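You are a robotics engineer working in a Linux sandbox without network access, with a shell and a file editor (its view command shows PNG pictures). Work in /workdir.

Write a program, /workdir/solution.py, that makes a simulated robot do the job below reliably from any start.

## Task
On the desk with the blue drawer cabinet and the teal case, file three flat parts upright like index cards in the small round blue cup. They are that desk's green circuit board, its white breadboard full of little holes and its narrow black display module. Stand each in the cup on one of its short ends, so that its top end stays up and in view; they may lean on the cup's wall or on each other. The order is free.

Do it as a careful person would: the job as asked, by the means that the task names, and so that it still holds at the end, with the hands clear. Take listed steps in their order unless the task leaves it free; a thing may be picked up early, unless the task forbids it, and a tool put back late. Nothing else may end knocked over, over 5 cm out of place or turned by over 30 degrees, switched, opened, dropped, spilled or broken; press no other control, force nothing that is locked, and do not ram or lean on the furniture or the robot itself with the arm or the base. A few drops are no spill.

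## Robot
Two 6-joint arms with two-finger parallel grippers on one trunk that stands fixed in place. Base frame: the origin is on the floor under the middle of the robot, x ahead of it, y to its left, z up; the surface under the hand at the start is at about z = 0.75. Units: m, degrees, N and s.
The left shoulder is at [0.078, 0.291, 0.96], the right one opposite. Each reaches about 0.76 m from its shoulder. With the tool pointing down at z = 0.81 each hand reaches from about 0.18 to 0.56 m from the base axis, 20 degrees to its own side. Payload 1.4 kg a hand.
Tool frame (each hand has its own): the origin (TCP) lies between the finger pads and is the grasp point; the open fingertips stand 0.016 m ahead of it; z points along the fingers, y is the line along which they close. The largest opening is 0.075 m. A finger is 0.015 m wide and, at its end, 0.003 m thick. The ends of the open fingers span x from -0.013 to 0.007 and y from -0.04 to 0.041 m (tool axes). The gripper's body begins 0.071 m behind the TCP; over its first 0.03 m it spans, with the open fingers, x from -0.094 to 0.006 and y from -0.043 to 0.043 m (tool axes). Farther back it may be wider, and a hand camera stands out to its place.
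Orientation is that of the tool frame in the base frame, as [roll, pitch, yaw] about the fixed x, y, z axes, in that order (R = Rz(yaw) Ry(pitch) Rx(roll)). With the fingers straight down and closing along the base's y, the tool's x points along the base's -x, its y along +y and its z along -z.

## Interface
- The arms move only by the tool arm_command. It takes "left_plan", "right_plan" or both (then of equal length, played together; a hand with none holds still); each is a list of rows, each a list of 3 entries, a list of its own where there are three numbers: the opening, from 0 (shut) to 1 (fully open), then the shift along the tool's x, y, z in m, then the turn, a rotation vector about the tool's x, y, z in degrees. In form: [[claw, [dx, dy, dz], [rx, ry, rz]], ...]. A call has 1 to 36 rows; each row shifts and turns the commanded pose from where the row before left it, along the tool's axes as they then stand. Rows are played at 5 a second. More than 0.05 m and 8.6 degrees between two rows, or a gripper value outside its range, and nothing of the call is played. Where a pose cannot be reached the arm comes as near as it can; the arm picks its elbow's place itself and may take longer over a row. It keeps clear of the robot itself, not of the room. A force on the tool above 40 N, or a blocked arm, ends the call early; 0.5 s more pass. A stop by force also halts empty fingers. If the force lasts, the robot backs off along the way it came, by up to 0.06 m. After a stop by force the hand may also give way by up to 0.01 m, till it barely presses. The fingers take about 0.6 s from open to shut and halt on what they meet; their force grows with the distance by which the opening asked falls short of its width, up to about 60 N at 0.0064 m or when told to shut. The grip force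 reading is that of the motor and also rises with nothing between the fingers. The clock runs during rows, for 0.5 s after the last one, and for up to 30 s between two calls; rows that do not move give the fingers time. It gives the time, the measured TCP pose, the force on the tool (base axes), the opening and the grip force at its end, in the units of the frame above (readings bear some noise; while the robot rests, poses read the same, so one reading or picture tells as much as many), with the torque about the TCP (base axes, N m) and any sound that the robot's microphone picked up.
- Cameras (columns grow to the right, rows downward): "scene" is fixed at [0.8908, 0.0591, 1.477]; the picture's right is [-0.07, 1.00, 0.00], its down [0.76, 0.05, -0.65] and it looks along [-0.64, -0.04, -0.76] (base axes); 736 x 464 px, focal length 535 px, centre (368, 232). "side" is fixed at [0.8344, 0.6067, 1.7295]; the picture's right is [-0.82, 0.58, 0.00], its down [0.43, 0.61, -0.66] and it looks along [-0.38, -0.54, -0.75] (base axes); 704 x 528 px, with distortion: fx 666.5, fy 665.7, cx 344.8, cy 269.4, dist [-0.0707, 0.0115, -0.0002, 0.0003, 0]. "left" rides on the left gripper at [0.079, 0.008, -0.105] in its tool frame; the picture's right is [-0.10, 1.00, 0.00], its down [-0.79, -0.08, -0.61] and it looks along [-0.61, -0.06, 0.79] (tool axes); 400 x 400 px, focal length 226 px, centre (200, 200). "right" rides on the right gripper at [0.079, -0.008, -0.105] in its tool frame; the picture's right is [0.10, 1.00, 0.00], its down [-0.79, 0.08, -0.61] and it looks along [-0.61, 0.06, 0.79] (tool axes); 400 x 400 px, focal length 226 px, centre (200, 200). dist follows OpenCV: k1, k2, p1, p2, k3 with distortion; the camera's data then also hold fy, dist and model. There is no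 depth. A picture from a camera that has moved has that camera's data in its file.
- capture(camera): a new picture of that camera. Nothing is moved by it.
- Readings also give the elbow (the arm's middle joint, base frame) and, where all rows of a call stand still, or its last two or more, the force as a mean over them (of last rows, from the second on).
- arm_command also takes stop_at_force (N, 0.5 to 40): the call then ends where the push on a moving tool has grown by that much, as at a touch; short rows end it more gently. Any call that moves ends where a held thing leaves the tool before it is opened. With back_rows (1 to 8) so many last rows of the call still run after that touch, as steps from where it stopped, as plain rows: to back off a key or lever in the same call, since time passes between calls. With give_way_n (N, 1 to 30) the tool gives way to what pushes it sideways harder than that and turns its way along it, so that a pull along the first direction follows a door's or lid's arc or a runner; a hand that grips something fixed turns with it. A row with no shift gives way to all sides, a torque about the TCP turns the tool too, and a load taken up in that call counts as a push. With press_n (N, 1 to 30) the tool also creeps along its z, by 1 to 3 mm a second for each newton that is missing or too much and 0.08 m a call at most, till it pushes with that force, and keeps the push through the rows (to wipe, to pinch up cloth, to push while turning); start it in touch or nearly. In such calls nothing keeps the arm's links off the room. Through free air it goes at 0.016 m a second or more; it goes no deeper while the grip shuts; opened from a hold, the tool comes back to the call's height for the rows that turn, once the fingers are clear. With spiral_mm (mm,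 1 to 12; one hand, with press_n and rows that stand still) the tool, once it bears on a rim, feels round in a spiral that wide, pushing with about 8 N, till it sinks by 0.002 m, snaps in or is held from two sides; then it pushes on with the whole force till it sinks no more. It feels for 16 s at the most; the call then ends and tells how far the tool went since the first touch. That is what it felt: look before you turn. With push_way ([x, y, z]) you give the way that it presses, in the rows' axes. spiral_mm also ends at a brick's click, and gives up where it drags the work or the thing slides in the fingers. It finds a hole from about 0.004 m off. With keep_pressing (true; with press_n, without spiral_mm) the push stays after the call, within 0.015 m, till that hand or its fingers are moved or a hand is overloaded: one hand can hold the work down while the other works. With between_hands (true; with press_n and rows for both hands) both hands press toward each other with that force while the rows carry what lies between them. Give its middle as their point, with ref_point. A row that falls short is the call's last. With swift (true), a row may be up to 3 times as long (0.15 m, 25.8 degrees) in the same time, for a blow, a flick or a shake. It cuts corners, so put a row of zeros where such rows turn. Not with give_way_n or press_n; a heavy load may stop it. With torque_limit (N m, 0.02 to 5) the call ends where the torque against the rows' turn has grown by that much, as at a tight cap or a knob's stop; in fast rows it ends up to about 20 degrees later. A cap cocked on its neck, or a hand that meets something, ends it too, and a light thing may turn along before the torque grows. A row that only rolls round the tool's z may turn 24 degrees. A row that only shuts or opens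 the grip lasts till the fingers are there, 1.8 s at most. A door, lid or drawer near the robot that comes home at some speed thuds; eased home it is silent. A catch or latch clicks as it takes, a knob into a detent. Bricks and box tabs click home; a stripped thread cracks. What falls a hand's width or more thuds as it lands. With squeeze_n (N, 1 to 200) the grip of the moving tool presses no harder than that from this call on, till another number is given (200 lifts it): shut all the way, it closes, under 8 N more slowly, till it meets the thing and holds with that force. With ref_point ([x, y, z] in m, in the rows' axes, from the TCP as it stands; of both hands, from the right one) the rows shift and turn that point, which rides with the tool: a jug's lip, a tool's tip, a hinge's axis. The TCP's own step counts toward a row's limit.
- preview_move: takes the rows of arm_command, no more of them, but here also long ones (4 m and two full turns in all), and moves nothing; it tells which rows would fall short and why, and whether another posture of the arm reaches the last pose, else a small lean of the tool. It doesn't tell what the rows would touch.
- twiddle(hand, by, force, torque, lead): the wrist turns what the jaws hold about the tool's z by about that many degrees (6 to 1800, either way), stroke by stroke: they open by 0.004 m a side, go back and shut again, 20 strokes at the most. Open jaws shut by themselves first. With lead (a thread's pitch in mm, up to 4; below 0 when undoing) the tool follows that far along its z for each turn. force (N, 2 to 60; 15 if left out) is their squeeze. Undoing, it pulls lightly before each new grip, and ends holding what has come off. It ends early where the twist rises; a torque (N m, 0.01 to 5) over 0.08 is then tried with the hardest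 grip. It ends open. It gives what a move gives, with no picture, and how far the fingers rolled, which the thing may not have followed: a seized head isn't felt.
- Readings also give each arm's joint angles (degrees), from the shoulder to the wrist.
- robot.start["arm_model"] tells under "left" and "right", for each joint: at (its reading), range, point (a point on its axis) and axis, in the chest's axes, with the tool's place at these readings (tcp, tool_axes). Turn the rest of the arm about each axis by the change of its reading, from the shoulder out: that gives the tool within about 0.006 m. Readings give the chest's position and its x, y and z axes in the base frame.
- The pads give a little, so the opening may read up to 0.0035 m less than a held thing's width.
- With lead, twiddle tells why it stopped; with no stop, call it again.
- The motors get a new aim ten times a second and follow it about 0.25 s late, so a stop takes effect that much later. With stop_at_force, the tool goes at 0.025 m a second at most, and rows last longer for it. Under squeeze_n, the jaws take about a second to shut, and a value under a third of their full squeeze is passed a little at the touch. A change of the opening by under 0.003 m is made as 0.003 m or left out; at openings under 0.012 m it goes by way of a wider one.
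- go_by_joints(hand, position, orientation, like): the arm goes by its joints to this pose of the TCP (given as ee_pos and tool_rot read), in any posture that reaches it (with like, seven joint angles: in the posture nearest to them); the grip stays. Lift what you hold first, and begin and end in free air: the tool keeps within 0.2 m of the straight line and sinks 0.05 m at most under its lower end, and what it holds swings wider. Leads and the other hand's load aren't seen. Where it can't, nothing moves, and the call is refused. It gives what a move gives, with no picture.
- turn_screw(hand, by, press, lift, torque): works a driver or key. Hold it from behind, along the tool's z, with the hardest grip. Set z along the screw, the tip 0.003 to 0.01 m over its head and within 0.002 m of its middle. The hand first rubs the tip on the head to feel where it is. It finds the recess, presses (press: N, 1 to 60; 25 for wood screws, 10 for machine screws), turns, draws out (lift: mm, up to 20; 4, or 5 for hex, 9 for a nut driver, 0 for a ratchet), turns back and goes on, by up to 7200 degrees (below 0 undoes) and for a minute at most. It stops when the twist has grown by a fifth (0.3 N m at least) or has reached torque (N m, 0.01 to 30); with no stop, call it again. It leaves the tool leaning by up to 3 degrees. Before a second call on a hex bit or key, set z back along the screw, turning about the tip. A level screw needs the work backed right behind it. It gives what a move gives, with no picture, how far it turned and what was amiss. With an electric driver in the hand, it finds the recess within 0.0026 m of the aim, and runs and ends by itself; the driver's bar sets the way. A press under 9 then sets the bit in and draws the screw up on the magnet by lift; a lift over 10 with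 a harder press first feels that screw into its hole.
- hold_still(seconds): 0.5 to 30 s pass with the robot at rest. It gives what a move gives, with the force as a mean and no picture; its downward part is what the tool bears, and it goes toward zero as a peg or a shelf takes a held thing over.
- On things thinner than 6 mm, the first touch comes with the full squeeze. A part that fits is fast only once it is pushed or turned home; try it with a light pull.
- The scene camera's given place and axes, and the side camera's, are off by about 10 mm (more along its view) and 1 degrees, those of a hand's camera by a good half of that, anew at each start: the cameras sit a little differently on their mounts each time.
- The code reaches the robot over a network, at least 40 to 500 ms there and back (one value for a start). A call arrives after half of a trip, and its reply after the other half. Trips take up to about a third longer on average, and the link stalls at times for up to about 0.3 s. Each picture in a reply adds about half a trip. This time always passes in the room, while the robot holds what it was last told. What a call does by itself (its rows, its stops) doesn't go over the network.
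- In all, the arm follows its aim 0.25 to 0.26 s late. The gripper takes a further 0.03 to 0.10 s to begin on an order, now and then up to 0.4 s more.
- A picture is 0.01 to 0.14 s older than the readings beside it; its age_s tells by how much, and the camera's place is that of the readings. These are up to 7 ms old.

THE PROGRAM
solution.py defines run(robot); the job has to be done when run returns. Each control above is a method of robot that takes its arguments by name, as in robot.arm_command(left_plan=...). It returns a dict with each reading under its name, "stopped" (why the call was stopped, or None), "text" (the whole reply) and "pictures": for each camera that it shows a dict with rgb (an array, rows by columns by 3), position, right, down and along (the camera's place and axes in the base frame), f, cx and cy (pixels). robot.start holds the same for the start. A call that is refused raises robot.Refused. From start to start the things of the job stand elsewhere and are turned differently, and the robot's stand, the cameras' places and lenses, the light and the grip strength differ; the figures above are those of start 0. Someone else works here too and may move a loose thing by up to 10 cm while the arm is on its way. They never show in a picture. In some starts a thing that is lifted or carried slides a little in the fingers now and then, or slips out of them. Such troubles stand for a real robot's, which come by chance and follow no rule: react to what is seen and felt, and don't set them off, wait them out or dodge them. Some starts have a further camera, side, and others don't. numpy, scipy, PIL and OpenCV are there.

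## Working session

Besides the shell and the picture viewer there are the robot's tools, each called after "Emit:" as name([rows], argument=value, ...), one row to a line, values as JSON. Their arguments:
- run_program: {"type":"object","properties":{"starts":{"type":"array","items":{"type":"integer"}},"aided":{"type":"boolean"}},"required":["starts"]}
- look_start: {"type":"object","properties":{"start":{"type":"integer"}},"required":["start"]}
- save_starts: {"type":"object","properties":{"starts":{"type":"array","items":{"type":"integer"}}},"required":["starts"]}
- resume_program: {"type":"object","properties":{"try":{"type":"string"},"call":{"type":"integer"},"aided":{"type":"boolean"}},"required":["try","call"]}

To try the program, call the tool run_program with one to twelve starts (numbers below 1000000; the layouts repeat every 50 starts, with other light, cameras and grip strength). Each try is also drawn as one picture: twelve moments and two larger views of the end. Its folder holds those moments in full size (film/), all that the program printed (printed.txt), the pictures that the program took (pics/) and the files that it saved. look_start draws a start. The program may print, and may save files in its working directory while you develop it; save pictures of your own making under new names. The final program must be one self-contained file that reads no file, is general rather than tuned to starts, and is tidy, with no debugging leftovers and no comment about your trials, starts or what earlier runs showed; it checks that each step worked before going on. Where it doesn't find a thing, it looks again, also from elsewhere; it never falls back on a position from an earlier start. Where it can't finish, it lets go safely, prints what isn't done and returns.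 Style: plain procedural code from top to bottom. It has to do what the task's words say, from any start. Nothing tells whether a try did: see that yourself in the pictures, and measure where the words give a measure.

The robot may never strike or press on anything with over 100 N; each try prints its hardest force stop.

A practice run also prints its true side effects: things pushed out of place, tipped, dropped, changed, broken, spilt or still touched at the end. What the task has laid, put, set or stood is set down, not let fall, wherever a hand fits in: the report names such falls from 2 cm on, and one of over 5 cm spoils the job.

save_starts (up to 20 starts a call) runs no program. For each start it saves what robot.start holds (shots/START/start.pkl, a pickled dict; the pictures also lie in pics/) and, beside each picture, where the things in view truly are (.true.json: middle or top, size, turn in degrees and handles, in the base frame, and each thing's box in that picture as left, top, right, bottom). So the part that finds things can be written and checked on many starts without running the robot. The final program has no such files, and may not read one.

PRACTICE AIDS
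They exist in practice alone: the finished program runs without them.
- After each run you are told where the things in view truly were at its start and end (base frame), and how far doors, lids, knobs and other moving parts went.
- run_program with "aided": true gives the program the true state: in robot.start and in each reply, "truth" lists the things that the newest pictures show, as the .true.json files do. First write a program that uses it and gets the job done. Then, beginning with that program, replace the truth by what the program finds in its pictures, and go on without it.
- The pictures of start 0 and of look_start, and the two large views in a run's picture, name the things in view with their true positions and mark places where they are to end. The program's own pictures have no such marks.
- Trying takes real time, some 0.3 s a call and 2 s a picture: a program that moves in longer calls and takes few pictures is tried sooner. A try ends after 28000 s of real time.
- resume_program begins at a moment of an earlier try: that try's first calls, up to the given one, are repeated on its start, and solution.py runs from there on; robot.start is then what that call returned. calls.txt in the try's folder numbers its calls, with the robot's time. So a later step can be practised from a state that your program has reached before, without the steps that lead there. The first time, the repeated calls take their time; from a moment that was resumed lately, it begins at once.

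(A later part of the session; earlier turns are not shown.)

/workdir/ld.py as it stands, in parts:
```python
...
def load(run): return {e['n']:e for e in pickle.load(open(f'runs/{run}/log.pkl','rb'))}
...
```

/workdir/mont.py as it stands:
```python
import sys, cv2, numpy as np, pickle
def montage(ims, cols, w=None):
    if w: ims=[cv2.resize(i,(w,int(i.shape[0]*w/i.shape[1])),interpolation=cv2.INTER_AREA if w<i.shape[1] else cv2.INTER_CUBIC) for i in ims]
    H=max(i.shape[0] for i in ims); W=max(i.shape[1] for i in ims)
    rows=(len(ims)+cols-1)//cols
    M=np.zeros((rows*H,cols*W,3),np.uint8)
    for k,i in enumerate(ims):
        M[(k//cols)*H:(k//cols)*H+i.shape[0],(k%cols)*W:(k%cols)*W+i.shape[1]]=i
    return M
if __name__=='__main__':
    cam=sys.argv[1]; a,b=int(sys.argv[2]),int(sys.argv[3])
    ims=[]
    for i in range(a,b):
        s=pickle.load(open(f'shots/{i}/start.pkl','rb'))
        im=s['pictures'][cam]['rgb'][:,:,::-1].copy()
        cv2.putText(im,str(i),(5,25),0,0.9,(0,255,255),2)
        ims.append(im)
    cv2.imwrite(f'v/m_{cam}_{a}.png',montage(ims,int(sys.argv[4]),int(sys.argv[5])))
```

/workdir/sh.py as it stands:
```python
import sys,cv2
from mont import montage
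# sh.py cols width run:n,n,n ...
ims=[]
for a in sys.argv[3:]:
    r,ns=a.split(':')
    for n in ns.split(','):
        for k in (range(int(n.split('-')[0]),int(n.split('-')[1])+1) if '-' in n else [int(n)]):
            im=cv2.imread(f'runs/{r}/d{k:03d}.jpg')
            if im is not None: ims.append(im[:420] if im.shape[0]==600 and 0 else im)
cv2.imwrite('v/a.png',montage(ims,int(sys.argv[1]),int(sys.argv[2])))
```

View /workdir/start0/pics/000_scene.png

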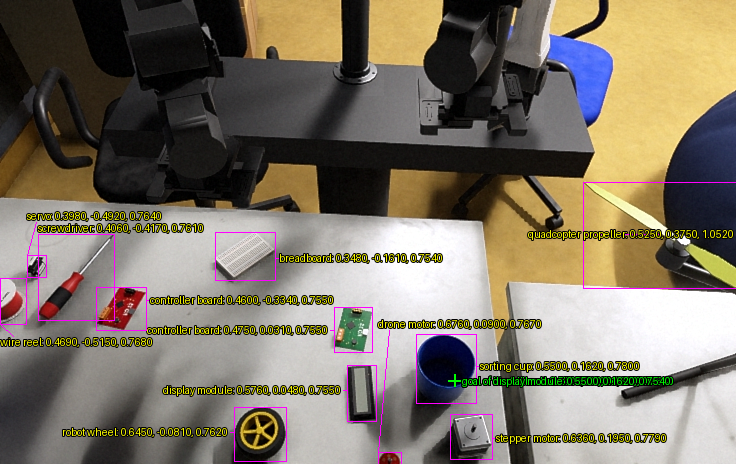

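```bash
cd /workdir && ls runs/006_start0 | head -30; ls runs/006_start0 | wc -l; head -c 9000 runs/006_start0/printed.txt
```

```text
calls.txt
d001.jpg
d002.jpg
d003.jpg
d004.jpg
d005.jpg
d006.jpg
d007.jpg
d008.jpg
d009.jpg
d010.jpg
d011.jpg
d012.jpg
d013.jpg
d014.jpg
d015.jpg
d016.jpg
d017.jpg
d018.jpg
d019.jpg
d020.jpg
d021.jpg
d022.jpg
d023.jpg
d024.jpg
d025.jpg
d026.jpg
d027.jpg
d028.jpg
d029.jpg
108
[ 11.1] survey #1 cup scene [548. 140.] 2 
filing ('right', 42.07082963390267) 0
[ 11.1] survey #2 display module scene [576.  27.] 8 TRUE [0.576, 0.048, 0.755] yaw -173.0 tilt 0
STEP move right 2.4 q [ 35.  68.  54.  24. -16. -22.] lean 38 to [360. -45.]
[ 23.6]    #3 find [10.3 30.3 -1.4][ 1.2 -1.   0.1] sup 0.94
display module: it lies elsewhere than on the map
[ 33.1] survey #4 display module scene [581.  59.] 8 TRUE [0.576, 0.048, 0.755] yaw -173.0 tilt 0
STEP move right 2.6 q [ 39.  70.  49.  27. -18. -25.] lean 38 to [385. -20.]
[ 46.9]    #5 find [-1.6 -1.5  0.6][ 0.6 -0.6  0.1] sup 0.96
[ 54.4]    #6 find [-4.3 -2.5  5.7][ 0.1 -0.5 -0.6] sup 0.89
[ 58.9]    #7 find [-0.6  1.2  0.3][ 0.   0.  -0.1] sup 0.89
[ 62.1]    touch off [3.3 2.5 8.5] [-0.3 -0.8  0.4] F [-1.1, -2.1, 1.6]
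[ 62.1]    #8 fit display module 0.90 change [-1.5  0.3 -0.3][-0.   0.1  0.1]
display module: the fingers didn't come down beside it
[ 64.0]    fingers 0.068 moved [1.7 1.5 0.9]
[ 77.5] survey #9 display module scene [580.  57.] 8 TRUE [0.576, 0.048, 0.755] yaw -173.0 tilt 0
STEP move right 2.5 q [ 39.  69.  51.  26. -18. -25.] lean 38 to [385. -20.]
[ 91.1]    #10 find [0.1 0.4 0.6][ 0.9 -0.6  0.1] sup 0.97
[ 98.5]    #11 find [-4.5 -2.7  6.3][ 0.2 -0.4 -0.4] sup 0.89
[101.1]    #12 find [-0.2 -0.   0.4][-0.1 -0.2 -0.2] sup 0.89
[108.1]    touch off [3.6 2.1 0.3] [-0.6 -1.3  0.6] F [-1.5, -0.6, 3.3]
[108.1]    #13 fit display module 0.86 change [-1.4  0.4 -1.2][-0.2  0.3  0. ]
[111.1]    fingers 0.0352 moved [2.9 1.  0.4]
[112.5]    #14 hold change [ 1.9  0.1 -2.6][-1.   2.7 -0.1] sup 0.78 w 0.0352
[120.1]    #15 hold change [-3.  -0.   0.3][-0.2 -0.9  0. ] sup 0.78 w 0.0352
[128.0]    touch off [ 2.2  1.9 -7.6] [-0.2  0.  -0. ] F [-1.4, -1.5, 5.5]
[131.0]    fingers 0.0482 moved [0.1 0.3 0.2]
[142.8] survey #16 display module scene [389. -24.] 162 TRUE [0.384, -0.028, 0.755] yaw 161.0 tilt 0
STEP file right 0.0 q [ 29.  70.  48.  71.  10. -46.] lean 14 to 
[155.0]    #17 find [ 3.5  0.7 -4.3][-0.1  2.6  0.7] sup 0.98
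[162.4]    #18 find [1.  4.  5.3][-0.5  0.8 -0.1] sup 1.00
[164.9]    #19 find [ 0.5 -0.3 -0.1][ 0.1 -0.2  0.1] sup 0.99
[169.8]    touch off [5.7 2.7 3.6] [-1.2 -1.3 -0.4] F [1.9, 0.8, 4.1]
[169.8]    #20 fit display module 0.89 change [ 0.1 -0.3 -1.2][-0.2 -0.9  0.1]
[172.8]    fingers 0.0352 moved [-0.7 -1.5 -0.1]
[174.1]    #21 hold change [ 1.3  0.6 -3.8][ 0.7 -2.1  1.3] sup 0.88 w 0.0352
[181.1]    #22 cup [552.1 173.7 761.4] axis [-1.9 -0.5] sup 0.92 TRUE [0.55, 0.162, 0.78] yaw -6.0 tilt 0
[181.1]    #22 hold change [ 0.1 -0.1 -0.7][-0.2 -0.  -0. ] sup 0.88 w 0.0352
[187.3]    #23 hold change [-0.3  0.2  1.7][ 0.9  1.2 -0.4] sup 0.95 w 0.0352
[187.3]    #23 fit cup 0.35 change [-1.3 -3.2 -2.4][-0.1 -0.  -0. ]
[190.1]    #24 hold change [0.  0.  0.1][ 0.2  0.  -0.1] sup 0.93 w 0.0352
[190.1]    #24 fit cup 0.32 change [-1.1 -2.8 -0.3][-0.   0.1 -0. ]
[192.7]    #25 fit cup 0.80 change [-2.1  0.6  0.8][ 0.5 -0.  -0. ]
[197.0]    #26 fit cup 0.95 change [-0.2  1.3  0.5][ 0.6 -0.3 -0. ]
[199.5]    touch off [ 0.2  0.  -0.9] [-0.2  0.5 -0.5] F [-3.6, -2.8, 1.9]
[202.7]    fingers 0.0482 moved [-0.5  0.6  0.3]
[208.1]    #27 cup [552.1 173.5 761.7] axis [-1.8 -1.2] sup 0.91 TRUE [0.55, 0.162, 0.78] yaw -6.0 tilt 0
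[208.1] FILED display module TRUE [0.567, 0.176, 0.794] yaw -137.0 tilt 77
[217.2] survey #28 breadboard scene [ 348. -158.] 138 TRUE [0.348, -0.161, 0.754] yaw -42.0 tilt 0
STEP file right 0.0 q [ 48.  29. 128.  23. -14.  90.] lean 14 to 
[226.2]    #29 find [ 0.8 -2.5  2.5][-0.8 -1.3  1.2] sup 0.92
[234.2]    #30 find None sup 0.23
breadboard: it was lost from view
[236.5]    fingers 0.075 moved [0.  0.1 0.1]
[247.5] survey #31 breadboard scene [ 349. -155.] 138 TRUE [0.348, -0.161, 0.754] yaw -42.0 tilt 0
STEP file right 0.0 q [ 10.  43. 101.  44.  11. -51.] lean 14 to 
[255.7]    #32 find [-4.1  4.5  1.3][0.  2.1 0.7] sup 0.92
[261.4]    #33 find [ 1.4  1.7 -0.2][1.4 0.6 0. ] sup 0.94
[264.1]    #34 find [ 1.9 -0.6 -0.1][0.2 0.1 0.2] sup 0.84
[265.7]    #35 find [ 0.1 -0.1  0.1][ 0.5 -0.1 -0. ] sup 0.82
[268.9]    touch off [-0.9  0.1  3. ] [ 0.1 -0.  -0. ] F [-3.2, -1.3, 5.2]
[268.9]    #36 fit breadboard 0.82 change [-0.2 -0.3 -1. ][-1.3  0.2  0. ]
[271.9]    fingers 0.0546 moved [ 2.6  1.6 -0.6]
[273.3]    #37 hold change [ 1.2  0.7 -2.9][-0.4  0.5  1.6] sup 0.72 w 0.0546
[279.9]    #38 cup [551.9 173.1 760.9] axis [-2.  -0.6] sup 0.81 TRUE [0.55, 0.162, 0.78] yaw -6.0 tilt 0
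[279.9]    #38 hold change [-4.6  0.1  0.7][-1.6  5.3 -0. ] sup 0.46 w 0.0546
[286.0]    #39 hold change [ 5.3 -0.1 -0.2][-0.  -1.6  0. ] sup 0.64 w 0.0546
[286.0]    #39 fit cup 0.00 change [0. 0. 0.][0. 0. 0.]
breadboard: the cup was lost from view
[295.7]    #40 hold change [-0.1 -0.1 -0.3][-1.2 -1.1 -0.1] sup 0.79 w 0.0546
[301.7]    touch off [ 1.2  0.3 -0.2] [ 0.2 -0.1  0.1] F [-1.9, -1.1, 3.6]
[304.2]    fingers 0.0664 moved [-2.2 -2.2  0.8]
[313.8] survey #41 breadboard scene [ 351. -162.] 137 TRUE [0.35, -0.162, 0.754] yaw -44.0 tilt 0
STEP file right 0.0 q [ 47.  29. 128.  23. -14.  90.] lean 14 to 
[322.8]    #42 find [ 4.1 -4.4  2.7][-1.1 -2.2  1. ] sup 0.92
[328.9]    #43 find None sup 0.38
breadboard: it was lost from view
[331.2]    fingers 0.0746 moved [-0.1  0.4  0. ]
[342.2] survey #44 breadboard scene [ 351. -156.] 137 TRUE [0.35, -0.162, 0.754] yaw -44.0 tilt 0
STEP file right 0.0 q [ 47.  30. 127.  24. -14.  89.] lean 14 to 
[351.2]    #45 find [ 0.1 -0.2  2.5][-1.1 -1.3  1.1] sup 0.92
[357.3]    #46 find None sup 0.38
breadboard: it was lost from view
[359.6]    fingers 0.0746 moved [0.1 0.1 0. ]
[370.6] survey #47 breadboard scene [ 351. -156.] 137 TRUE [0.35, -0.162, 0.754] yaw -44.0 tilt 0
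STEP file right 0.0 q [ 47.  30. 127.  24. -14.  89.] lean 14 to 
[379.5]    #48 find [-0.3 -0.1  2.4][-1.3 -1.8  1. ] sup 0.92
[386.6]    #49 find None sup 0.41
breadboard: it was lost from view
[388.9]    fingers 0.0746 moved [0.1 0.2 0.1]
[399.8] survey #50 breadboard scene [ 351. -156.] 137 TRUE [0.35, -0.162, 0.754] yaw -44.0 tilt 0
STEP file right 0.0 q [ 47.  30. 127.  24. -14.  90.] lean 14 to 
[408.8]    #51 find [0.  0.2 2.5][-1.6 -1.8  0.9] sup 0.91
[417.1]    #52 find None sup 0.59
breadboard: it was lost from view
[419.4]    fingers 0.0746 moved [0. 0. 0.]
[430.2] survey #53 breadboard scene [ 351. -156.] 137 TRUE [0.35, -0.162, 0.754] yaw -44.0 tilt 0
STEP file right 0.0 q [ 47.  30. 127.  24. -14.  90.] lean 14 to 
[439.2]    #54 find [-0.1 -0.   2.4][-0.7 -1.6  0.9] sup 0.93
[447.3]    #55 find None sup 0.29
breadboard: it was lost from view
[449.6]    fingers 0.0746 moved [-0.2 -0.1 -0.1]
[460.4] survey #56 breadboard scene [ 351. -156.] 137 TRUE [0.35, -0.162, 0.754] yaw -44.0 tilt 0
STEP file right 0.0 q [ 47.  30. 127.  24. -14.  90.] lean 14 to 
[469.3]    #57 find [ 0.4 -0.1  2.7][-1.1 -2.6  0.8] sup 0.88
[476.6]    #58 find None sup 0.57
breadboard: it was lost from view
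[478.9]    fingers 0.0746 moved [0.1 0.1 0. ]
[489.8] survey #59 circuit board scene [476.  41.] -7 TRUE [0.475, 0.031, 0.755] yaw 172.0 tilt 0
STEP move right 2.0 q [ 43.  61.  63.  37. -21. -46.] lean 28 to [360.   5.]
[502.9]    #60 find [ 3.  -2.  -3.7][ 0.3 -1.1 -0.1] sup 0.79
[508.0]    #61 find [-3.  -3.3  8.1][ 0.6 -0.2 -0.1] sup 0.79
[512.5]    #62 find [ 0.4 -0.2  1.6][ 0.  -0.3 -0.2] sup 0.76
[519.3]    touch off [4.5 5.1 0.9] [-1.4 -1.2  0.6] F [-0.5, 1.4, 3.5]
[519.3]    #63 fit circuit board 0.76 change [-1.  -0.  -1.1][-0.3 -0.  -0.1]
[522.2]    fingers 0.0453 moved [ 0.6 -1.8 -0.2]
[523.6]    #64 hold change [-1.6 -0.5 -1.2][-0.7  1.4  1.2] sup 0.88 w 0.0453
circuit board: the right arm was stopped: stopped in row 20 (right hand): the held thing left the tool; the commanded pose is now the measured one
[531.1]    fingers 0.0121 moved [ 0.   0.  -0.2]
[541.3] survey #65 circuit board scene [374.   2.] -4 TRUE [0.37, -0.004, 0.755] yaw 175.0 tilt 0
STEP file right 0.8 q [ 35.  72.  42.  73.   6. -39.] lean 10 to 
[554.5]    #66 find [-2.5 -0.3 -5.3][-1.  -0.1  0.3] sup 0.84
[561.3]    #67 find [-2.  -2.6  6.9][0.6 1.7 0.1] sup 0.84
[565.7]    #68 find [-0.2 -0.6  0.1][ 0.7  0.1 -0. ] sup 0.84
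[568.6]    touch off [2.9 1.1 4.4] [ 0.  -0.5 -0.2] F [4.3, 2.8, 3.1]
[568.6]    #69 fit circuit board 0.84 change [ 0.8  0.1 -0.1][ 0.3 -0.2 -0. ]
[571.5]    fingers 0.0451 moved [-0.9 -1.4 -0.1]
[572.9]    #70 hold change [ 0.2  0.7 -3.8][-0.3 -1.3 -1.4] sup 0.82 w 0.0451
[579.7]    #71 cup [552.3 172.9 761.1] axis [-2.2 -1. ] sup 0.87 TRUE [0.55, 0.162, 0.78] yaw -6.0 tilt 0
[579.7]    #71 hold change [ 0.2  0.3 -1. ][-0.1  0.8  0.2] sup 0.69 w 0.0451
circuit board: it is out of reach
[587.9]    #72 hold change [-0.2 -0.2 -0. ][ 0.3  0.6 -0. ] sup 0.86 w 0.0451
[594.9]    touch off [ 1.6 -0.2 -3.5] [-0.1 -0.2  0.1] F [-1.4, -1.7, 3.2]
[597.9]    fingers 0.0572 moved [-0.3  0.5  0.3]
[612.3] survey #73 circuit board scene [373.   2.] -4 TRUE [0.372, -0.004, 0.755] yaw 175.0 tilt 0
STEP move right 1.5 q [ 39.  56.  71.  52.   0. -43.] lean 
```

```bash
cd /workdir && tail -c +9000 runs/006_start0/printed.txt; echo ------; cat runs/006_start18/printed.txt | head -120; ls runs/006_start0 | grep -v '^d0'; grep -n "left the tool" -B3 -A3 runs/006_start0/calls.txt | cut -c1-400
```

```text
 0 to [360.   5.]
[625.7]    #74 find [-0.2  0.3 -5.1][-0.8 -0.   0.1] sup 0.84
[630.8]    #75 find [-0.9 -1.3  6.9][ 0.5  0.5 -0.1] sup 0.81
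[633.3]    #76 find [ 0.1 -0.6  0.2][-0.3  0.1 -0.2] sup 0.81
[636.2]    touch off [0.3 0.4 2.4] [-0.4  0.1 -0.3] F [-0.8, -1.0, 3.9]
[636.2]    #77 fit circuit board 0.81 change [ 0.2  0.1 -0.1][ 0.5 -0.2  0.2]
[638.9]    fingers 0.0451 moved [ 0.2 -0.2 -0.2]
[640.3]    #78 hold change [-0.6  0.  -1.8][-0.4 -0.1  0.1] sup 0.95 w 0.0451
[642.2]    #79 hold change [ 0.1  0.1 -0.3][-0.1 -0.1 -0.1] sup 0.95 w 0.0451
[648.2]    touch off [ 0.   1.3 -3.1] [-0.1 -0.   0.2] F [-1.7, -2.0, 3.6]
[650.8]    fingers 0.0572 moved [-0.2  0.   0. ]
[661.3] survey #80 circuit board scene [360.   3.] 165 TRUE [0.36, -0.002, 0.755] yaw 164.0 tilt 0
STEP file right 0.0 q [ 60.  41. 105.  30. -14. 105.] lean 14 to 
[670.9]    #81 find [ 3.1 -2.1 -3.8][-0.1 -0.7  0.4] sup 0.81
[678.3]    #82 find [0.4 1.3 7.9][ 1.6  2.4 -0.4] sup 0.71
[682.8]    #83 find [ 1.3 -0.4 -1. ][-1.3 -1.4  0.3] sup 0.64
[686.0]    #84 find [-1.   0.3  1. ][-0.6  1.5 -0.2] sup 0.55
[688.4]    #85 find [ 0.6 -0.3 -0.8][-0.2 -0.7  0. ] sup 0.60
[692.2]    touch off [1.7 4.2 5.6] [1.1 0.9 0.6] F [-0.7, 0.1, 4.5]
[692.2]    #86 fit circuit board 0.52 change [-1.2  1.4  0.2][-0.4 -0.1  0.4]
[695.0]    fingers 0.0451 moved [-0.4 -2.6 -0.4]
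[696.4]    #87 hold change [-0.7  0.6 -2.8][ 1.1 -3.2 -0.3] sup 0.53 w 0.0451
[702.8]    #88 cup [553.9 170.4 761. ] axis [-2.  -0.7] sup 0.87 TRUE [0.55, 0.162, 0.78] yaw -6.0 tilt 0
[702.8]    #88 hold change [ 0.4 -0.  -4.9][-0.3  5.5 -0.3] sup 0.64 w 0.0451
circuit board: it is out of reach
[711.4]    #89 hold change [ 0.2 -0.9 -5.3][ 1.4 -9.2  0.5] sup 0.49 w 0.0451
[718.6]    touch off [ 1.9  2.5 -6.6] [0.3 0.5 0.4] F [-0.2, -0.8, 4.0]
[721.1]    fingers 0.0572 moved [0.2 1.9 0.7]
[734.9] survey #90 circuit board scene [360.   5.] 167 TRUE [0.362, -0.004, 0.755] yaw 165.0 tilt 0
STEP file right 0.0 q [ 34.  68.  51.  70.  10. -47.] lean 14 to 
[746.8]    #91 find [-3.7  1.9 -5.7][0.5 0.2 0.1] sup 0.83
[754.1]    #92 find [1.3 4.1 7.4][-1.2 -1.9  0. ] sup 0.84
[758.5]    #93 find [ 0.6  0.3 -0.5][-0.1  0.   0.1] sup 0.84
[761.4]    touch off [3.2 0.7 5.3] [-0.5 -0.1 -0.4] F [2.8, 0.7, 3.8]
[761.4]    #94 fit circuit board 0.84 change [ 0.3 -0.5  0. ][-0.3  0.3  0.1]
[764.3]    fingers 0.0451 moved [-1.4 -1.6 -0.3]
[765.7]    #95 hold change [-0.1 -0.7 -4.3][ 0.1  1.7 -1.4] sup 0.84 w 0.0451
[772.1]    #96 cup [552.4 173.3 760.7] axis [-2.3 -0.9] sup 0.82 TRUE [0.55, 0.162, 0.78] yaw -6.0 tilt 0
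[772.1]    #96 hold change [-0.1 -0.2 -1.4][ 0.2 -0.9  0.2] sup 0.71 w 0.0451
[775.9]    #97 hold change [0.2 0.2 0.2][ 0.8 -0.4 -0.3] sup 0.67 w 0.0451
[775.9]    #97 fit cup 0.80 change [-3.  -6.1 -0.5][-0.2  0.1  0. ]
[778.5]    #98 hold change [ 0.2 -0.5  1.1][2.  0.9 1.2] sup 0.67 w 0.0451
[778.5]    #98 fit cup 0.58 change [-0.7  0.8 -0.3][ 0.1  0.2 -0. ]
[783.2]    #99 fit cup 0.94 change [-0.3  1.1 -0.3][ 0.3  0.  -0. ]
[785.5]    #100 fit cup 0.92 change [-0.4  0.7  0.6][ 0.9 -0.8 -0. ]
[788.0]    touch off [ 0.2  1.8 -0.1] [-0.1 -0.4  0.2] F [-3.2, -2.0, 1.7]
[790.6]    fingers 0.0572 moved [ 0.2 -0.5 -0.4]
[796.0]    #101 cup [548.7 167.5 761.8] axis [-2.2 -0.8] sup 0.86 TRUE [0.547, 0.157, 0.78] yaw -11.0 tilt 0
[796.0] FILED display module TRUE [0.565, 0.171, 0.794] yaw -140.0 tilt 79 circuit board TRUE [0.555, 0.165, 0.789] yaw -139.0 tilt 79
not filed: ['breadboard']
cpu 72 pics 101 fingers {'right': 0.75, 'left': 0.47}
------
[ 13.5] survey #1 cup scene [348. 166.] 3 TRUE [0.331, 0.182, 0.78] yaw 40.0 tilt 0
filing ('right', 58.30735302191034) 0
[ 13.5] survey #2 display module scene [414. -27.] 146 TRUE [0.397, -0.01, 0.755] yaw -34.0 tilt 0
STEP file right 0.0 q [ 25.  68.  53.  67.  12. -58.] lean 14 to 
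[ 26.8]    #3 find [22.7 -5.3 -2.8][1.3 1.4 3.3] sup 1.00
display module: it lies elsewhere than on the map
[ 38.0] survey #4 display module scene [399. -10.] 146 TRUE [0.397, -0.01, 0.755] yaw -34.0 tilt 0
STEP file right 0.0 q [ 28.  65.  57.  64.  12. -61.] lean 14 to 
[ 49.8]    #5 find [ 0.1 -2.5 -4.1][0.3 3.5 3.2] sup 1.00
[ 57.8]    #6 find [ -0.1 -61.2   6. ][-0.3  1.4  0.2] sup 1.00
display module: it was lost from view
[ 60.3]    fingers 0.068 moved [-0.1 -0.8 -0.2]
[ 74.3] survey #7 display module scene [438.  44.] 146 TRUE [0.435, 0.041, 0.755] yaw -34.0 tilt 0
STEP move right 1.7 q [48. 65. 55. 60. -0. 98.] lean 0 to [385.   5.]
[ 89.0]    #8 find [ 2.1 -8.9  2.8][-0.5 -1.8  3.7] sup 1.00
[ 97.7]    #9 find [0.3 3.4 2.2][-1.1  1.3 -0.5] sup 0.96
[103.8]    #10 find [ 2.8 -0.7  0.9][-0.   0.7  0.2] sup 0.87
[105.7]    #11 find [-0.2 -0.3  0.1][-0.2  0.1  0. ] sup 0.87
[113.2]    touch off [2.5 5.  3.9] [1.4 0.  0.2] F [-2.3, -2.5, 5.0]
[113.2]    #12 fit display module 0.89 change [-0.1  0.6 -0.6][-0.3  0.2 -0.2]
[116.8]    fingers 0.0351 moved [-1.7 -2.9 -0.8]
[118.4]    #13 hold change [ 0.2  0.1 -4.1][ 1.1 -0.2 -0.5] sup 0.86 w 0.0351
[122.4]    #14 hold change [-0.1  0.1 -0. ][-0.3 -0.3  0.1] sup 0.72 w 0.0351
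[131.2]    touch off [ 2.5  3.5 -4.9] [0.6 0.1 0.1] F [-0.4, 0.0, 2.8]
[134.2]    fingers 0.0483 moved [ 0.1  0.2 -0.7]
[146.5] survey #15 display module scene [389.  14.] 130 TRUE [0.383, 0.003, 0.755] yaw -50.0 tilt 0
STEP file right 0.0 q [ 29.  57.  74.  51.  14. -79.] lean 14 to 
[159.8]    #16 find [-4.   8.7 -4.4][-1.   2.8  3.7] sup 0.99
[168.7]    #17 find [2.7 2.2 3.9][-1.1  1.8 -0.1] sup 1.00
[174.5]    #18 find [ 0.6 -0.2  0.9][ 0.1  0.3 -0.1] sup 1.00
[182.1]    touch off [6.2 4.  3.3] [-1.8 -0.2 -0.5] F [-2.0, -1.6, 5.2]
[182.1]    #19 fit display module 1.00 change [ 0.8 -0.2 -0.8][-0.   0.5 -0. ]
[185.5]    fingers 0.0356 moved [-1.3 -0.3 -0.5]
[187.2]    #20 hold change [ 2.2  1.7 -4.4][ 1.1 -1.5  2.6] sup 0.88 w 0.0356
[197.0]    #21 cup [339.4 198.8 763.9] axis [-4.9 -0.9] sup 0.94 TRUE [0.331, 0.182, 0.78] yaw 40.0 tilt 0
[197.0]    #21 hold change [-0.1 -0.   0.5][-0.2  1.1 -0.1] sup 1.00 w 0.0356
[204.5]    #22 hold change [0.  0.2 0.4][ 0.6  1.2 -0.3] sup 0.98 w 0.0356
[204.5]    #22 fit cup 0.03 change [-2.   2.1 -0.3][ 0.1  0.2 -0. ]
display module: the cup was lost from view
[215.2]    #23 hold change [-0.1 -0.2  0.1][-0.3 -0.5  0.3] sup 1.00 w 0.0356
[222.7]    touch off [ 0.7  0.5 -4. ] [-0.1  0.2  0.2] F [-1.6, -0.2, 2.7]
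[225.8]    fingers 0.0475 moved [2.2 2.3 0.7]
[236.7] survey #24 display module scene [384.   6.] 128 TRUE [0.382, 0.004, 0.755] yaw -52.0 tilt 0
STEP file right 0.0 q [ 29.  54.  79.  49.  14. -80.] lean 14 to 
[248.7]    #25 find [ 1.1  0.7 -3.7][-1.1  2.9  3.6] sup 0.97
[257.5]    #26 find [1.1 2.1 3.5][-1.2  1.9 -0.1] sup 1.00
[262.1]    #27 find [ 1.7 -0.9  0.5][0.1 0.2 0. ] sup 1.00
[269.7]    touch off [5.6 3.8 3.4] [-1.8 -0.4 -0.4] F [-0.6, -1.6, 4.5]
[269.7]    #28 fit display module 1.00 change [ 1.   0.1 -0.7][ 0.1  0.5 -0. ]
[273.3]    fingers 0.0356 moved [-0.8  0.1 -0.5]
[274.9]    #29 hold change [ 1.4  1.6 -3.8][ 1.3 -1.   2.3] sup 0.94 w 0.0356
[284.7]    #30 cup [339.9 197.9 764.2] axis [-4.6 -1.1] sup 0.88 TRUE [0.331, 0.182, 0.78] yaw 40.0 tilt 0
[284.7]    #30 hold change [-0.1  0.3  0.2][0.  0.8 0.2] sup 0.96 w 0.0356
[292.1]    #31 hold change [-0.1  0.1 -0.1][0.6 0.2 0.1] sup 0.98 w 0.0356
[292.1]    #31 fit cup 0.03 change [-0.4  2.2 -0.5][-0.2 -0.1 -0. ]
display module: the cup was lost from view
[302.6]    #32 hold change [-0.2 -0.   0.5][0.2 0.3 0.1] sup 1.00 w 0.0356
[310.2]    touch off [ 0.1  0.9 -3.5] [-0.1 -0.  -0. ] F [-3.0, -0.9, 3.9]
[313.3]    fingers 0.0478 moved [2.5 1.5 0.4]
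[323.8] survey #33 display module scene [382.   8.] 127 TRUE [0.381, 0.005, 0.755] yaw -53.0 tilt 0
STEP move right 1.6 q [ 37.  50.  83.  47.  -0. -91.] lean 0 to [385.   5.]
[335.9]    #34 find [ 0.1 -0.2 -4. ][-1.1  3.   3.6] sup 0.96
[345.1]    #35 find [ 1.7 -0.3  3.9][-0.7  0.9 -0.1] sup 0.93
[351.1]    #36 find [ 1.  -0.2  1. ][ 0.  -0.4  0.1] sup 0.91
[355.5]    #37 find [-1.3 -0.2 -0. ][-0.  -0.4 -0.1] sup 0.91
[360.6]    touch off [2.4 3.4 4. ] [-0.9 -0.2  0.1] F [-2.3, -0.4, 3.7]
[360.6]    #38 fit display module 0.89 change [-0.1  0.3 -0.2][-0.   0.6 -0.1]
[364.0]    fingers 0.0354 moved [-2.6 -2.  -0.5]
[365.7]    #39 hold change [ 0.1  0.1 -3.6][-0.   0.5  0.9] sup 0.94 w 0.0354
[368.1]    #40 hold change [ 0.  -0.  -0.1][-0.1 -0.1  0. ] sup 0.96 w 0.0354
[375.6]    touch off [ 0.7 -0.  -3.4] [ 0.4  0.1 -0. ] F [-3.0, -1.6, 3.8]
[378.7]    fingers 0.0481 moved [-2.2 -1.8  0.1]
[389.9] survey #41 display module scene [386.   6.] 129 TRUE [0.385, 0.003, 0.755] yaw -51.0 tilt 0
STEP move right 1.6 q [ 37.  51.  82.  47.   0. -88.] lean 0 to [385.   5.]
[402.1]    #42 find [-0.5  0.3 -4. ][-0.7  2.9  3.4] sup 0.97
[409.0]    #43 find [ 0.6 -0.7  3.9][-0.5  0.7  0. ] sup 0.94
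[412.4]    #44 find [ 2.3 -0.   0.3][-0.3 -0.1  0.1] sup 0.91
[416.2]    touch off [ 0.8 -0.9  4. ] [ 0.  -0.  -0.1] F [1.3, -0.6, 6.2]
[416.2]    #45 fit display module 0.91 change [ 1.  -0.1  0.4][0.1 0.2 0. ]
[419.8]    fingers 0.0351 moved [ 0.5  0.7 -0.1]
[421.4]    #46 hold change [ 0.2  0.1 -3.4][0.1 0.2 0.2] sup 0.91 w 0.0351
[423.8]    #47 hold change [ 0.1  0.  -0.2][ 0.  -0.4 -0. ] sup 0.93 w 0.0351
[431.4]    touch off [ 1.   1.5 -3. ] [0.  0.1 0.1] F [-1.3, -0.5, 3.2]
[434.5]    fingers 0.0481 moved [-2.5 -2.2  0.3]
[445.8] survey #48 display module scene [385.   6.] 129 TRUE [0.384, 0.004, 0.755] yaw -51.0 tilt 0
STEP move right 1.6 q [ 37.  51.  82.  47.   0. -88.] lean 0 to [385. -20.]
[459.0]    #49 find [ 0.1 -0.3 -4.5][-1.1  3.   3.6] sup 0.96
[465.9]    #50 find [ 1.6 -0.3  4.1][-0.7  0.9 -0.1] sup 0.94
[471.8]    #51 find [ 1.6 -0.5  1.4][ 0.  -0.1  0. ] sup 0.91
[475.0]    #52 find [ 0.2 -0.  -0.1][-0.3 -0.5  0.1] sup 0.91
[481.3]    touch off [3.8 4.8 4. ] [-1.1 -0.1  0.1] F [-0.7, -0.7, 4.5]
[481.3]    #53 fit display module 0.91 change [-1.  -0.1 -0.2][ 0.3  0.3 -0.2]
[484.9]    fingers 0.0351 moved [-2.3 -1.6 -0.4]
[486.6]    #54 hold change [ 0.2  0.1 -3.5][0.4 1.  0.2] sup 0.94 w 0.0351
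[489.3]    #55 hold change [ 0.1  0.  -0.3][ 0.  -0.4 -0. ] sup 0.95 w 0.0351
[495.6]    touch off [-0.4 -0.1 -3.7] [-0.   0.1 -0.1] F [-1.6, -1.1, 3.1]
[498.7]    fingers 0.0481 moved [ 0.2 -0.2 -0.2]
[509.4] survey #56 breadboard scene [ 317. -232.] 114 TRUE [0.316, -0.231, 0.754] yaw -67.0 tilt 0
STEP drag right 2.1 q [ 15.  27. 122.  30.   0.   0.] lean 0 to [ 309. -261.]
[519.6]    #57 find [-4.2  0.2  1.9][0.5 1.7 2.3] sup 0.94
[526.3]    #58 find [ 3.9 -0.2 -0.5][-0.7  1.2  0.4] sup 0.89
[532.3]    #59 find [ 0.7 -0.7  0.3][-0.4  0.1 -0.1] sup 0.78
[535.6]    #60 find [ 0.3 -0.2  0.3][0.4 0.1 0. ] sup 0.85
[542.1]    touch off [ 3.2  1.2 -0.2] [-0.1 -1.3  0.1] F [-1.7, -1.5, 7.6]
[554.6] survey #61 breadboard scene [ 313. -252.] 113 TRUE [0.311, -0.247, 0.754] yaw -68.0 tilt 0
STEP drag right 2.3 q [ 11.  11. 147.   2.  -0.  -0.] lean 20 to [ 304. -280.]
[564.5]    #62 find [0.3 1.  2.5][0.2 1.3 3. ] sup 0.94
[577.4]    #63 find [ 2.6 -2.2 -0.7][ 0.   2.4 -0.8] sup 0.83
[581.0]    #64 find [1.  0.4 0. ][-0.1 -0.1 -0.1] sup 0.75
[585.0]    touch off [ 0.8 -0.2  0.3] [0.2 0.  0.1] F [-2.6, 0.4, 9.7]
[598.7] survey #65 breadboard scene [ 308. -270.] 112 TRUE [0.307, -0.265, 0.754] yaw -69.0 tilt 0
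STEP file right 3.0 q [ 34.  22. 140.  20. -14.  78.] lean 14 to 
[608.6]    #66 find [ 4.5 -8.9  3.9][-0.1 -1.1  2.7] sup 0.89
[618.7]    #67 find [3.  1.7 0.2][ 1.4  0.5 -0.3] sup 0.85
[622.8]    #68 find None sup 0.42
breadboard: it was lost from view
[625.9]    fingers 0.0748 moved [0.2 0.3 0.4]
[637.4] survey #69 breadboard scene [ 315. -263.] 112 TRUE [0.307, -0.265, 0.754] yaw -69.0 tilt 0
STEP file right 3.0 q [-13.  32. 123.  33.  11. -54.] lean 14 to 
[648.4]    #70 find [-2.3 12.6 -0.5][-0.7  1.7  2.1] sup 0.92
calls.txt
d100.jpg
d101.jpg
film
film.png
log.pkl
pics
printed.txt
solution.py
```

```bash
cd /workdir && python sh.py 4 480 006_start0:21-27,95-101,64,39 && cat runs/006_start0/calls.txt | head -20 | cut -c1-250
```

```text
1 5.2 s arm_command
2 6.2 s arm_command
3 10.2 s arm_command
4 11.1 s arm_command
5 11.2 s capture
6 11.6 s capture
7 22.6 s arm_command
8 23.6 s arm_command
9 23.7 s capture
10 31.9 s arm_command
11 33.1 s arm_command
12 33.2 s capture
13 44.5 s arm_command
14 46.9 s arm_command
15 47.0 s capture
16 50.4 s arm_command
17 51.4 s arm_command
18 52.4 s arm_command
19 53.4 s arm_command
20 54.4 s arm_command
```

View /workdir/v/a.png

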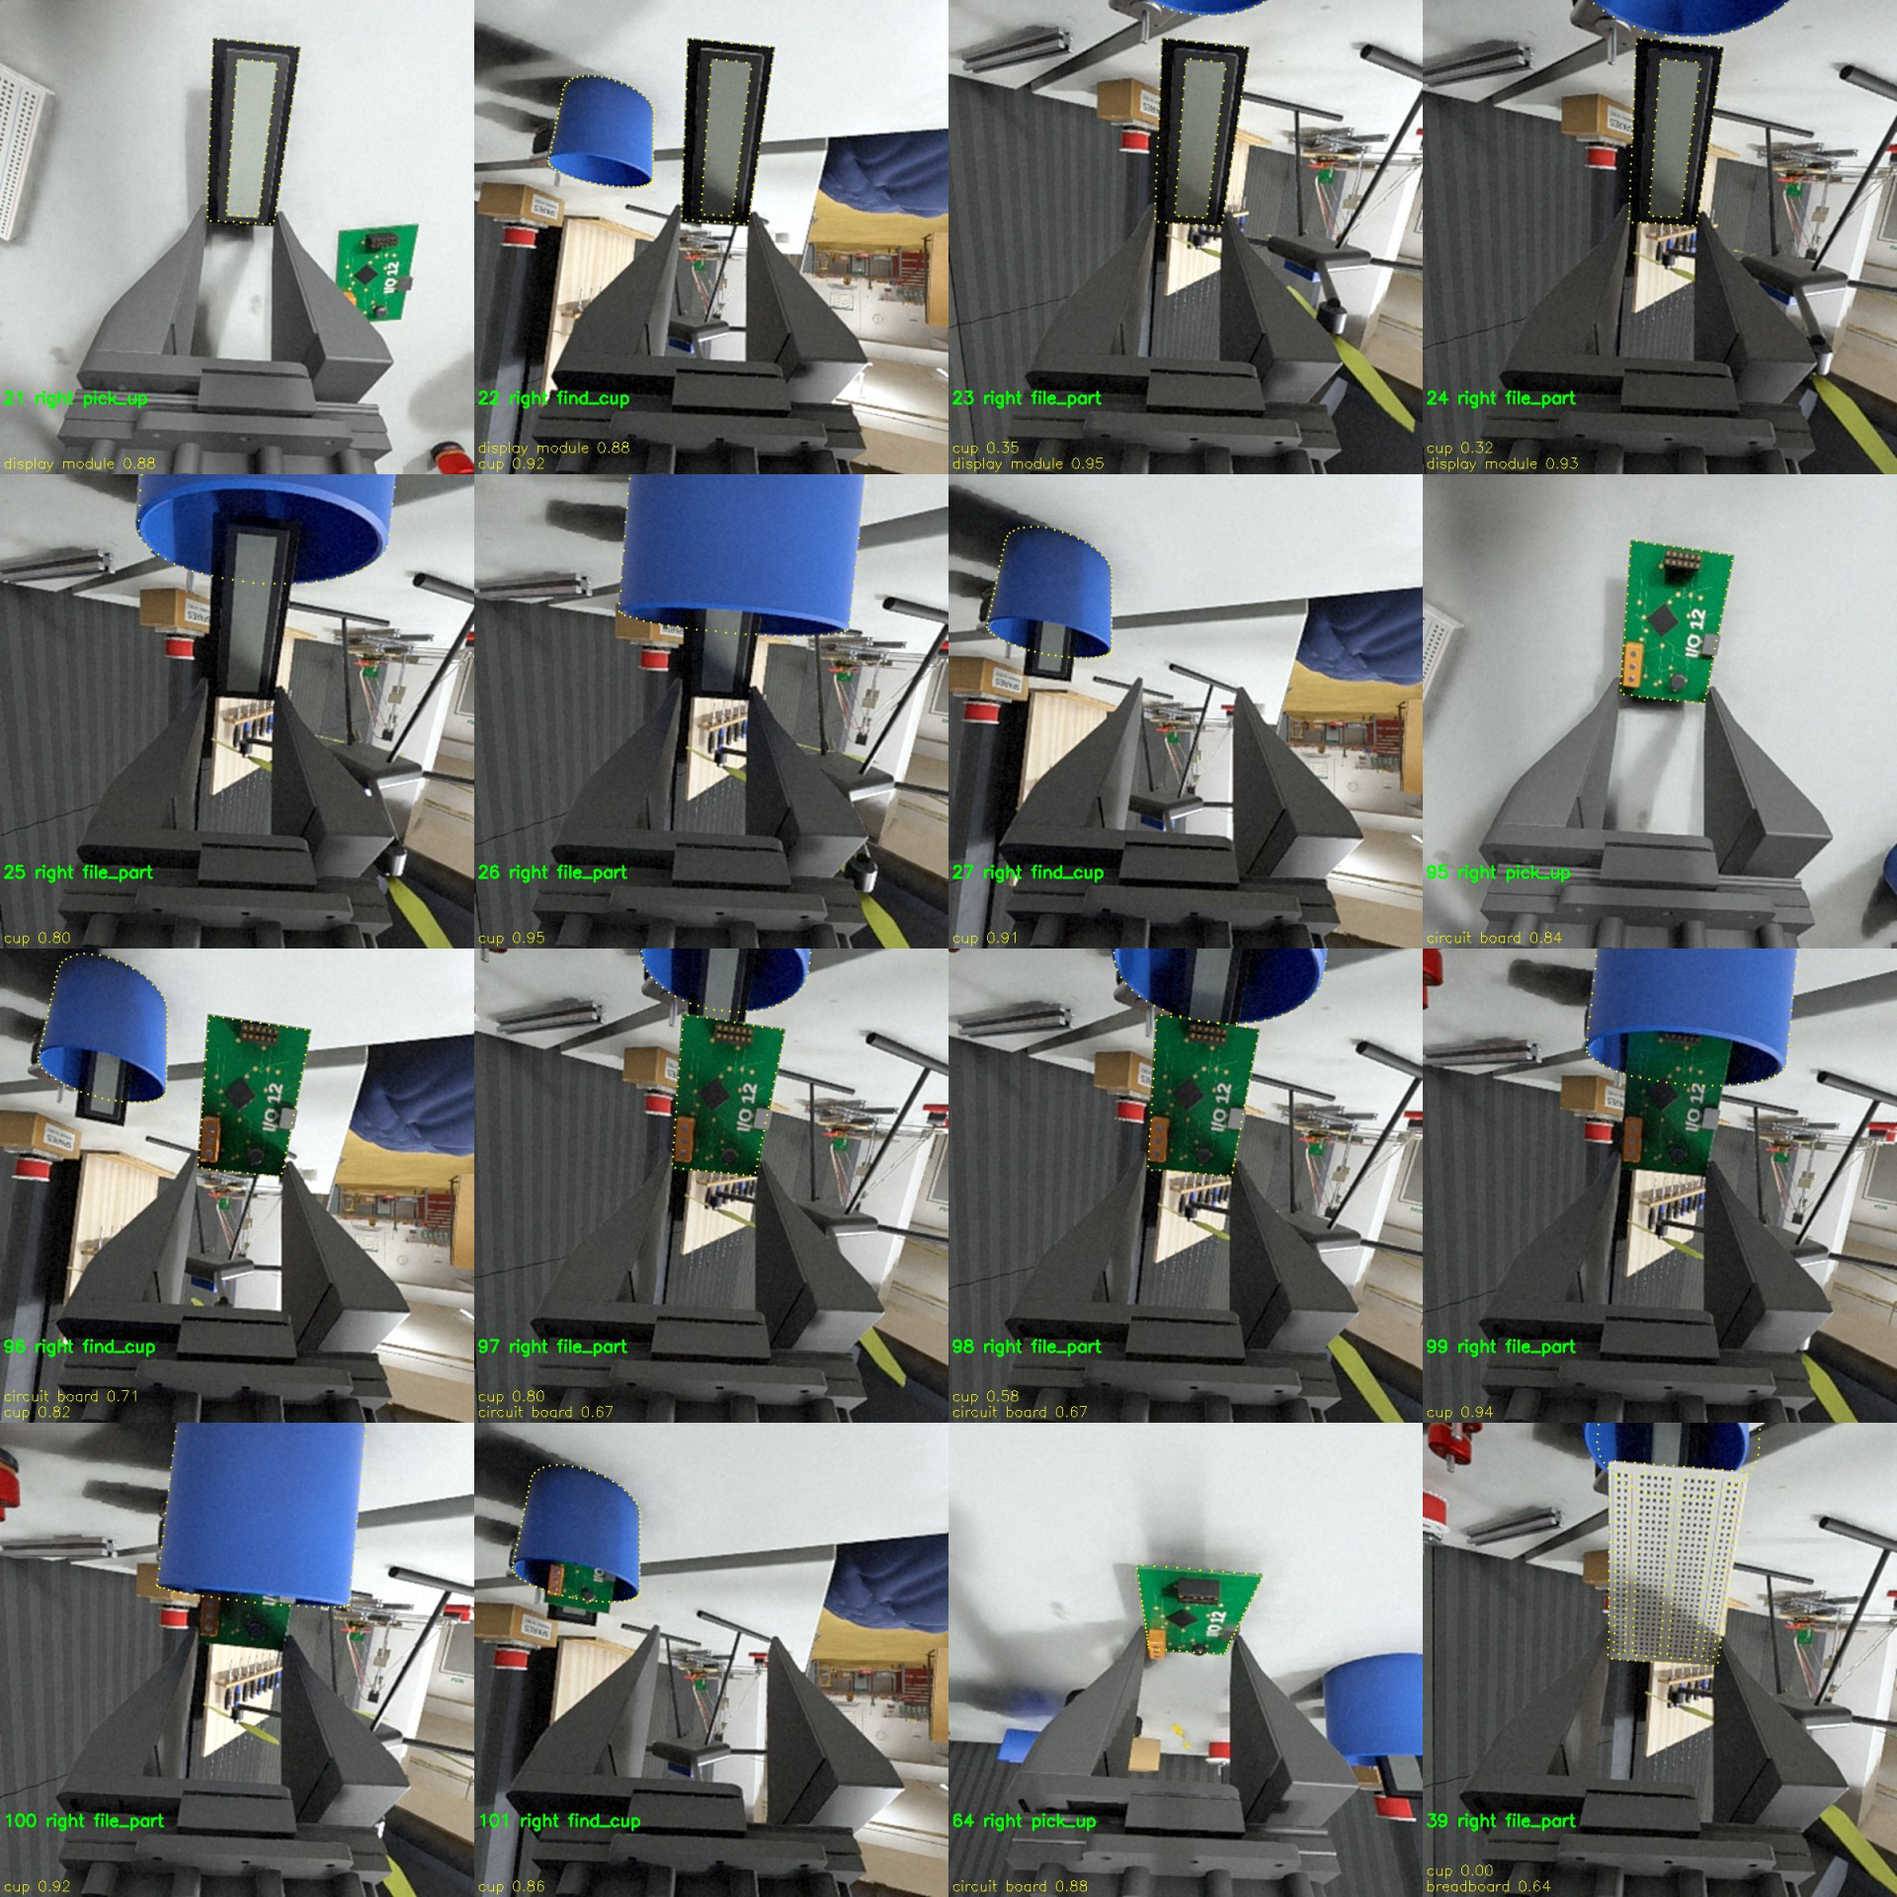

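```bash
cd /workdir && python - <<'E'
from ld import *
L=load('006_start0')
for n in (63,64,65,96,97,98,99,100,101):
    e=L[n]; print(n,e['tag'],[(t['name'][:7],t['centre'],t.get('yaw'),t.get('tilt')) for t in e['truth'] if t['name'] in('sorting cup','display module') or (t['name']=='controller board' and t['centre'][1]>-0.3)], e['r']['right_ee_pos'])
print(L[64]['truth'][0])
E
ls runs/006_start0/film | head -20; tail -15 runs/006_start0/calls.txt
```

```text
63 63 right pick_up [('control', [0.475, 0.031, 0.755], 172.0, 0), ('display', [0.567, 0.176, 0.794], -137.0, 77), ('sorting', [0.55, 0.162, 0.78], -6.0, 0)] [0.4796, 0.0408, 0.7721]
64 64 right pick_up [('control', [0.469, 0.029, 0.766], 174.0, 2), ('display', [0.567, 0.176, 0.794], -137.0, 77), ('sorting', [0.55, 0.162, 0.78], -6.0, 0)] [0.4732, 0.0338, 0.7823]
65 65 scene search_views [('control', [0.37, -0.004, 0.755], 175.0, 0), ('display', [0.567, 0.176, 0.794], -137.0, 77)] [0.2313, -0.2185, 1.1506]
96 96 right find_cup [('control', [0.438, 0.136, 0.844], -114.0, 63), ('display', [0.567, 0.176, 0.794], -137.0, 77), ('sorting', [0.55, 0.162, 0.78], -6.0, 0)] [0.4377, 0.1464, 0.8883]
97 97 right file_part [('control', [0.53, 0.154, 0.873], -133.0, 80), ('display', [0.567, 0.176, 0.794], -137.0, 77), ('sorting', [0.55, 0.162, 0.78], -6.0, 0)] [0.5255, 0.1524, 0.9187]
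98 98 right file_part [('control', [0.556, 0.168, 0.857], -132.0, 80), ('display', [0.567, 0.176, 0.794], -137.0, 77), ('sorting', [0.55, 0.162, 0.78], -6.0, 0)] [0.5505, 0.1675, 0.903]
99 99 right file_part [('control', [0.559, 0.168, 0.826], -138.0, 79), ('display', [0.567, 0.176, 0.794], -137.0, 77), ('sorting', [0.55, 0.162, 0.78], -6.0, 0)] [0.5539, 0.1673, 0.8713]
100 100 right file_part [('control', [0.558, 0.168, 0.802], -140.0, 79), ('display', [0.567, 0.176, 0.794], -137.0, 77), ('sorting', [0.55, 0.162, 0.78], -6.0, 0)] [0.5534, 0.1677, 0.8475]
101 101 right find_cup [('control', [0.555, 0.165, 0.789], -139.0, 79), ('display', [0.565, 0.171, 0.794], -140.0, 79), ('sorting', [0.547, 0.157, 0.78], -11.0, 0)] [0.4353, 0.1397, 0.8705]
{'name': 'breadboard', 'centre': [0.35, -0.162, 0.754], 'size': [0.084, 0.055, 0.009], 'yaw': -44.0, 'tilt': 0, 'foot_top_z': [0.75, 0.759]}
00_0s.png
01_32s.png
02_89s.png
03_127s.png
04_184s.png
05_280s.png
06_361s.png
07_487s.png
08_541s.png
09_612s.png
10_735s.png
11_805s.png
412 782.1 s arm_command
413 783.2 s arm_command
414 783.2 s capture
415 784.5 s arm_command
416 785.5 s arm_command
417 785.6 s capture
418 787.0 s arm_command
419 788.0 s arm_command
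420 789.0 s arm_command
421 790.6 s arm_command
422 792.8 s arm_command
423 796.0 s arm_command
424 796.1 s capture
425 802.6 s arm_command
426 804.8 s arm_command
```

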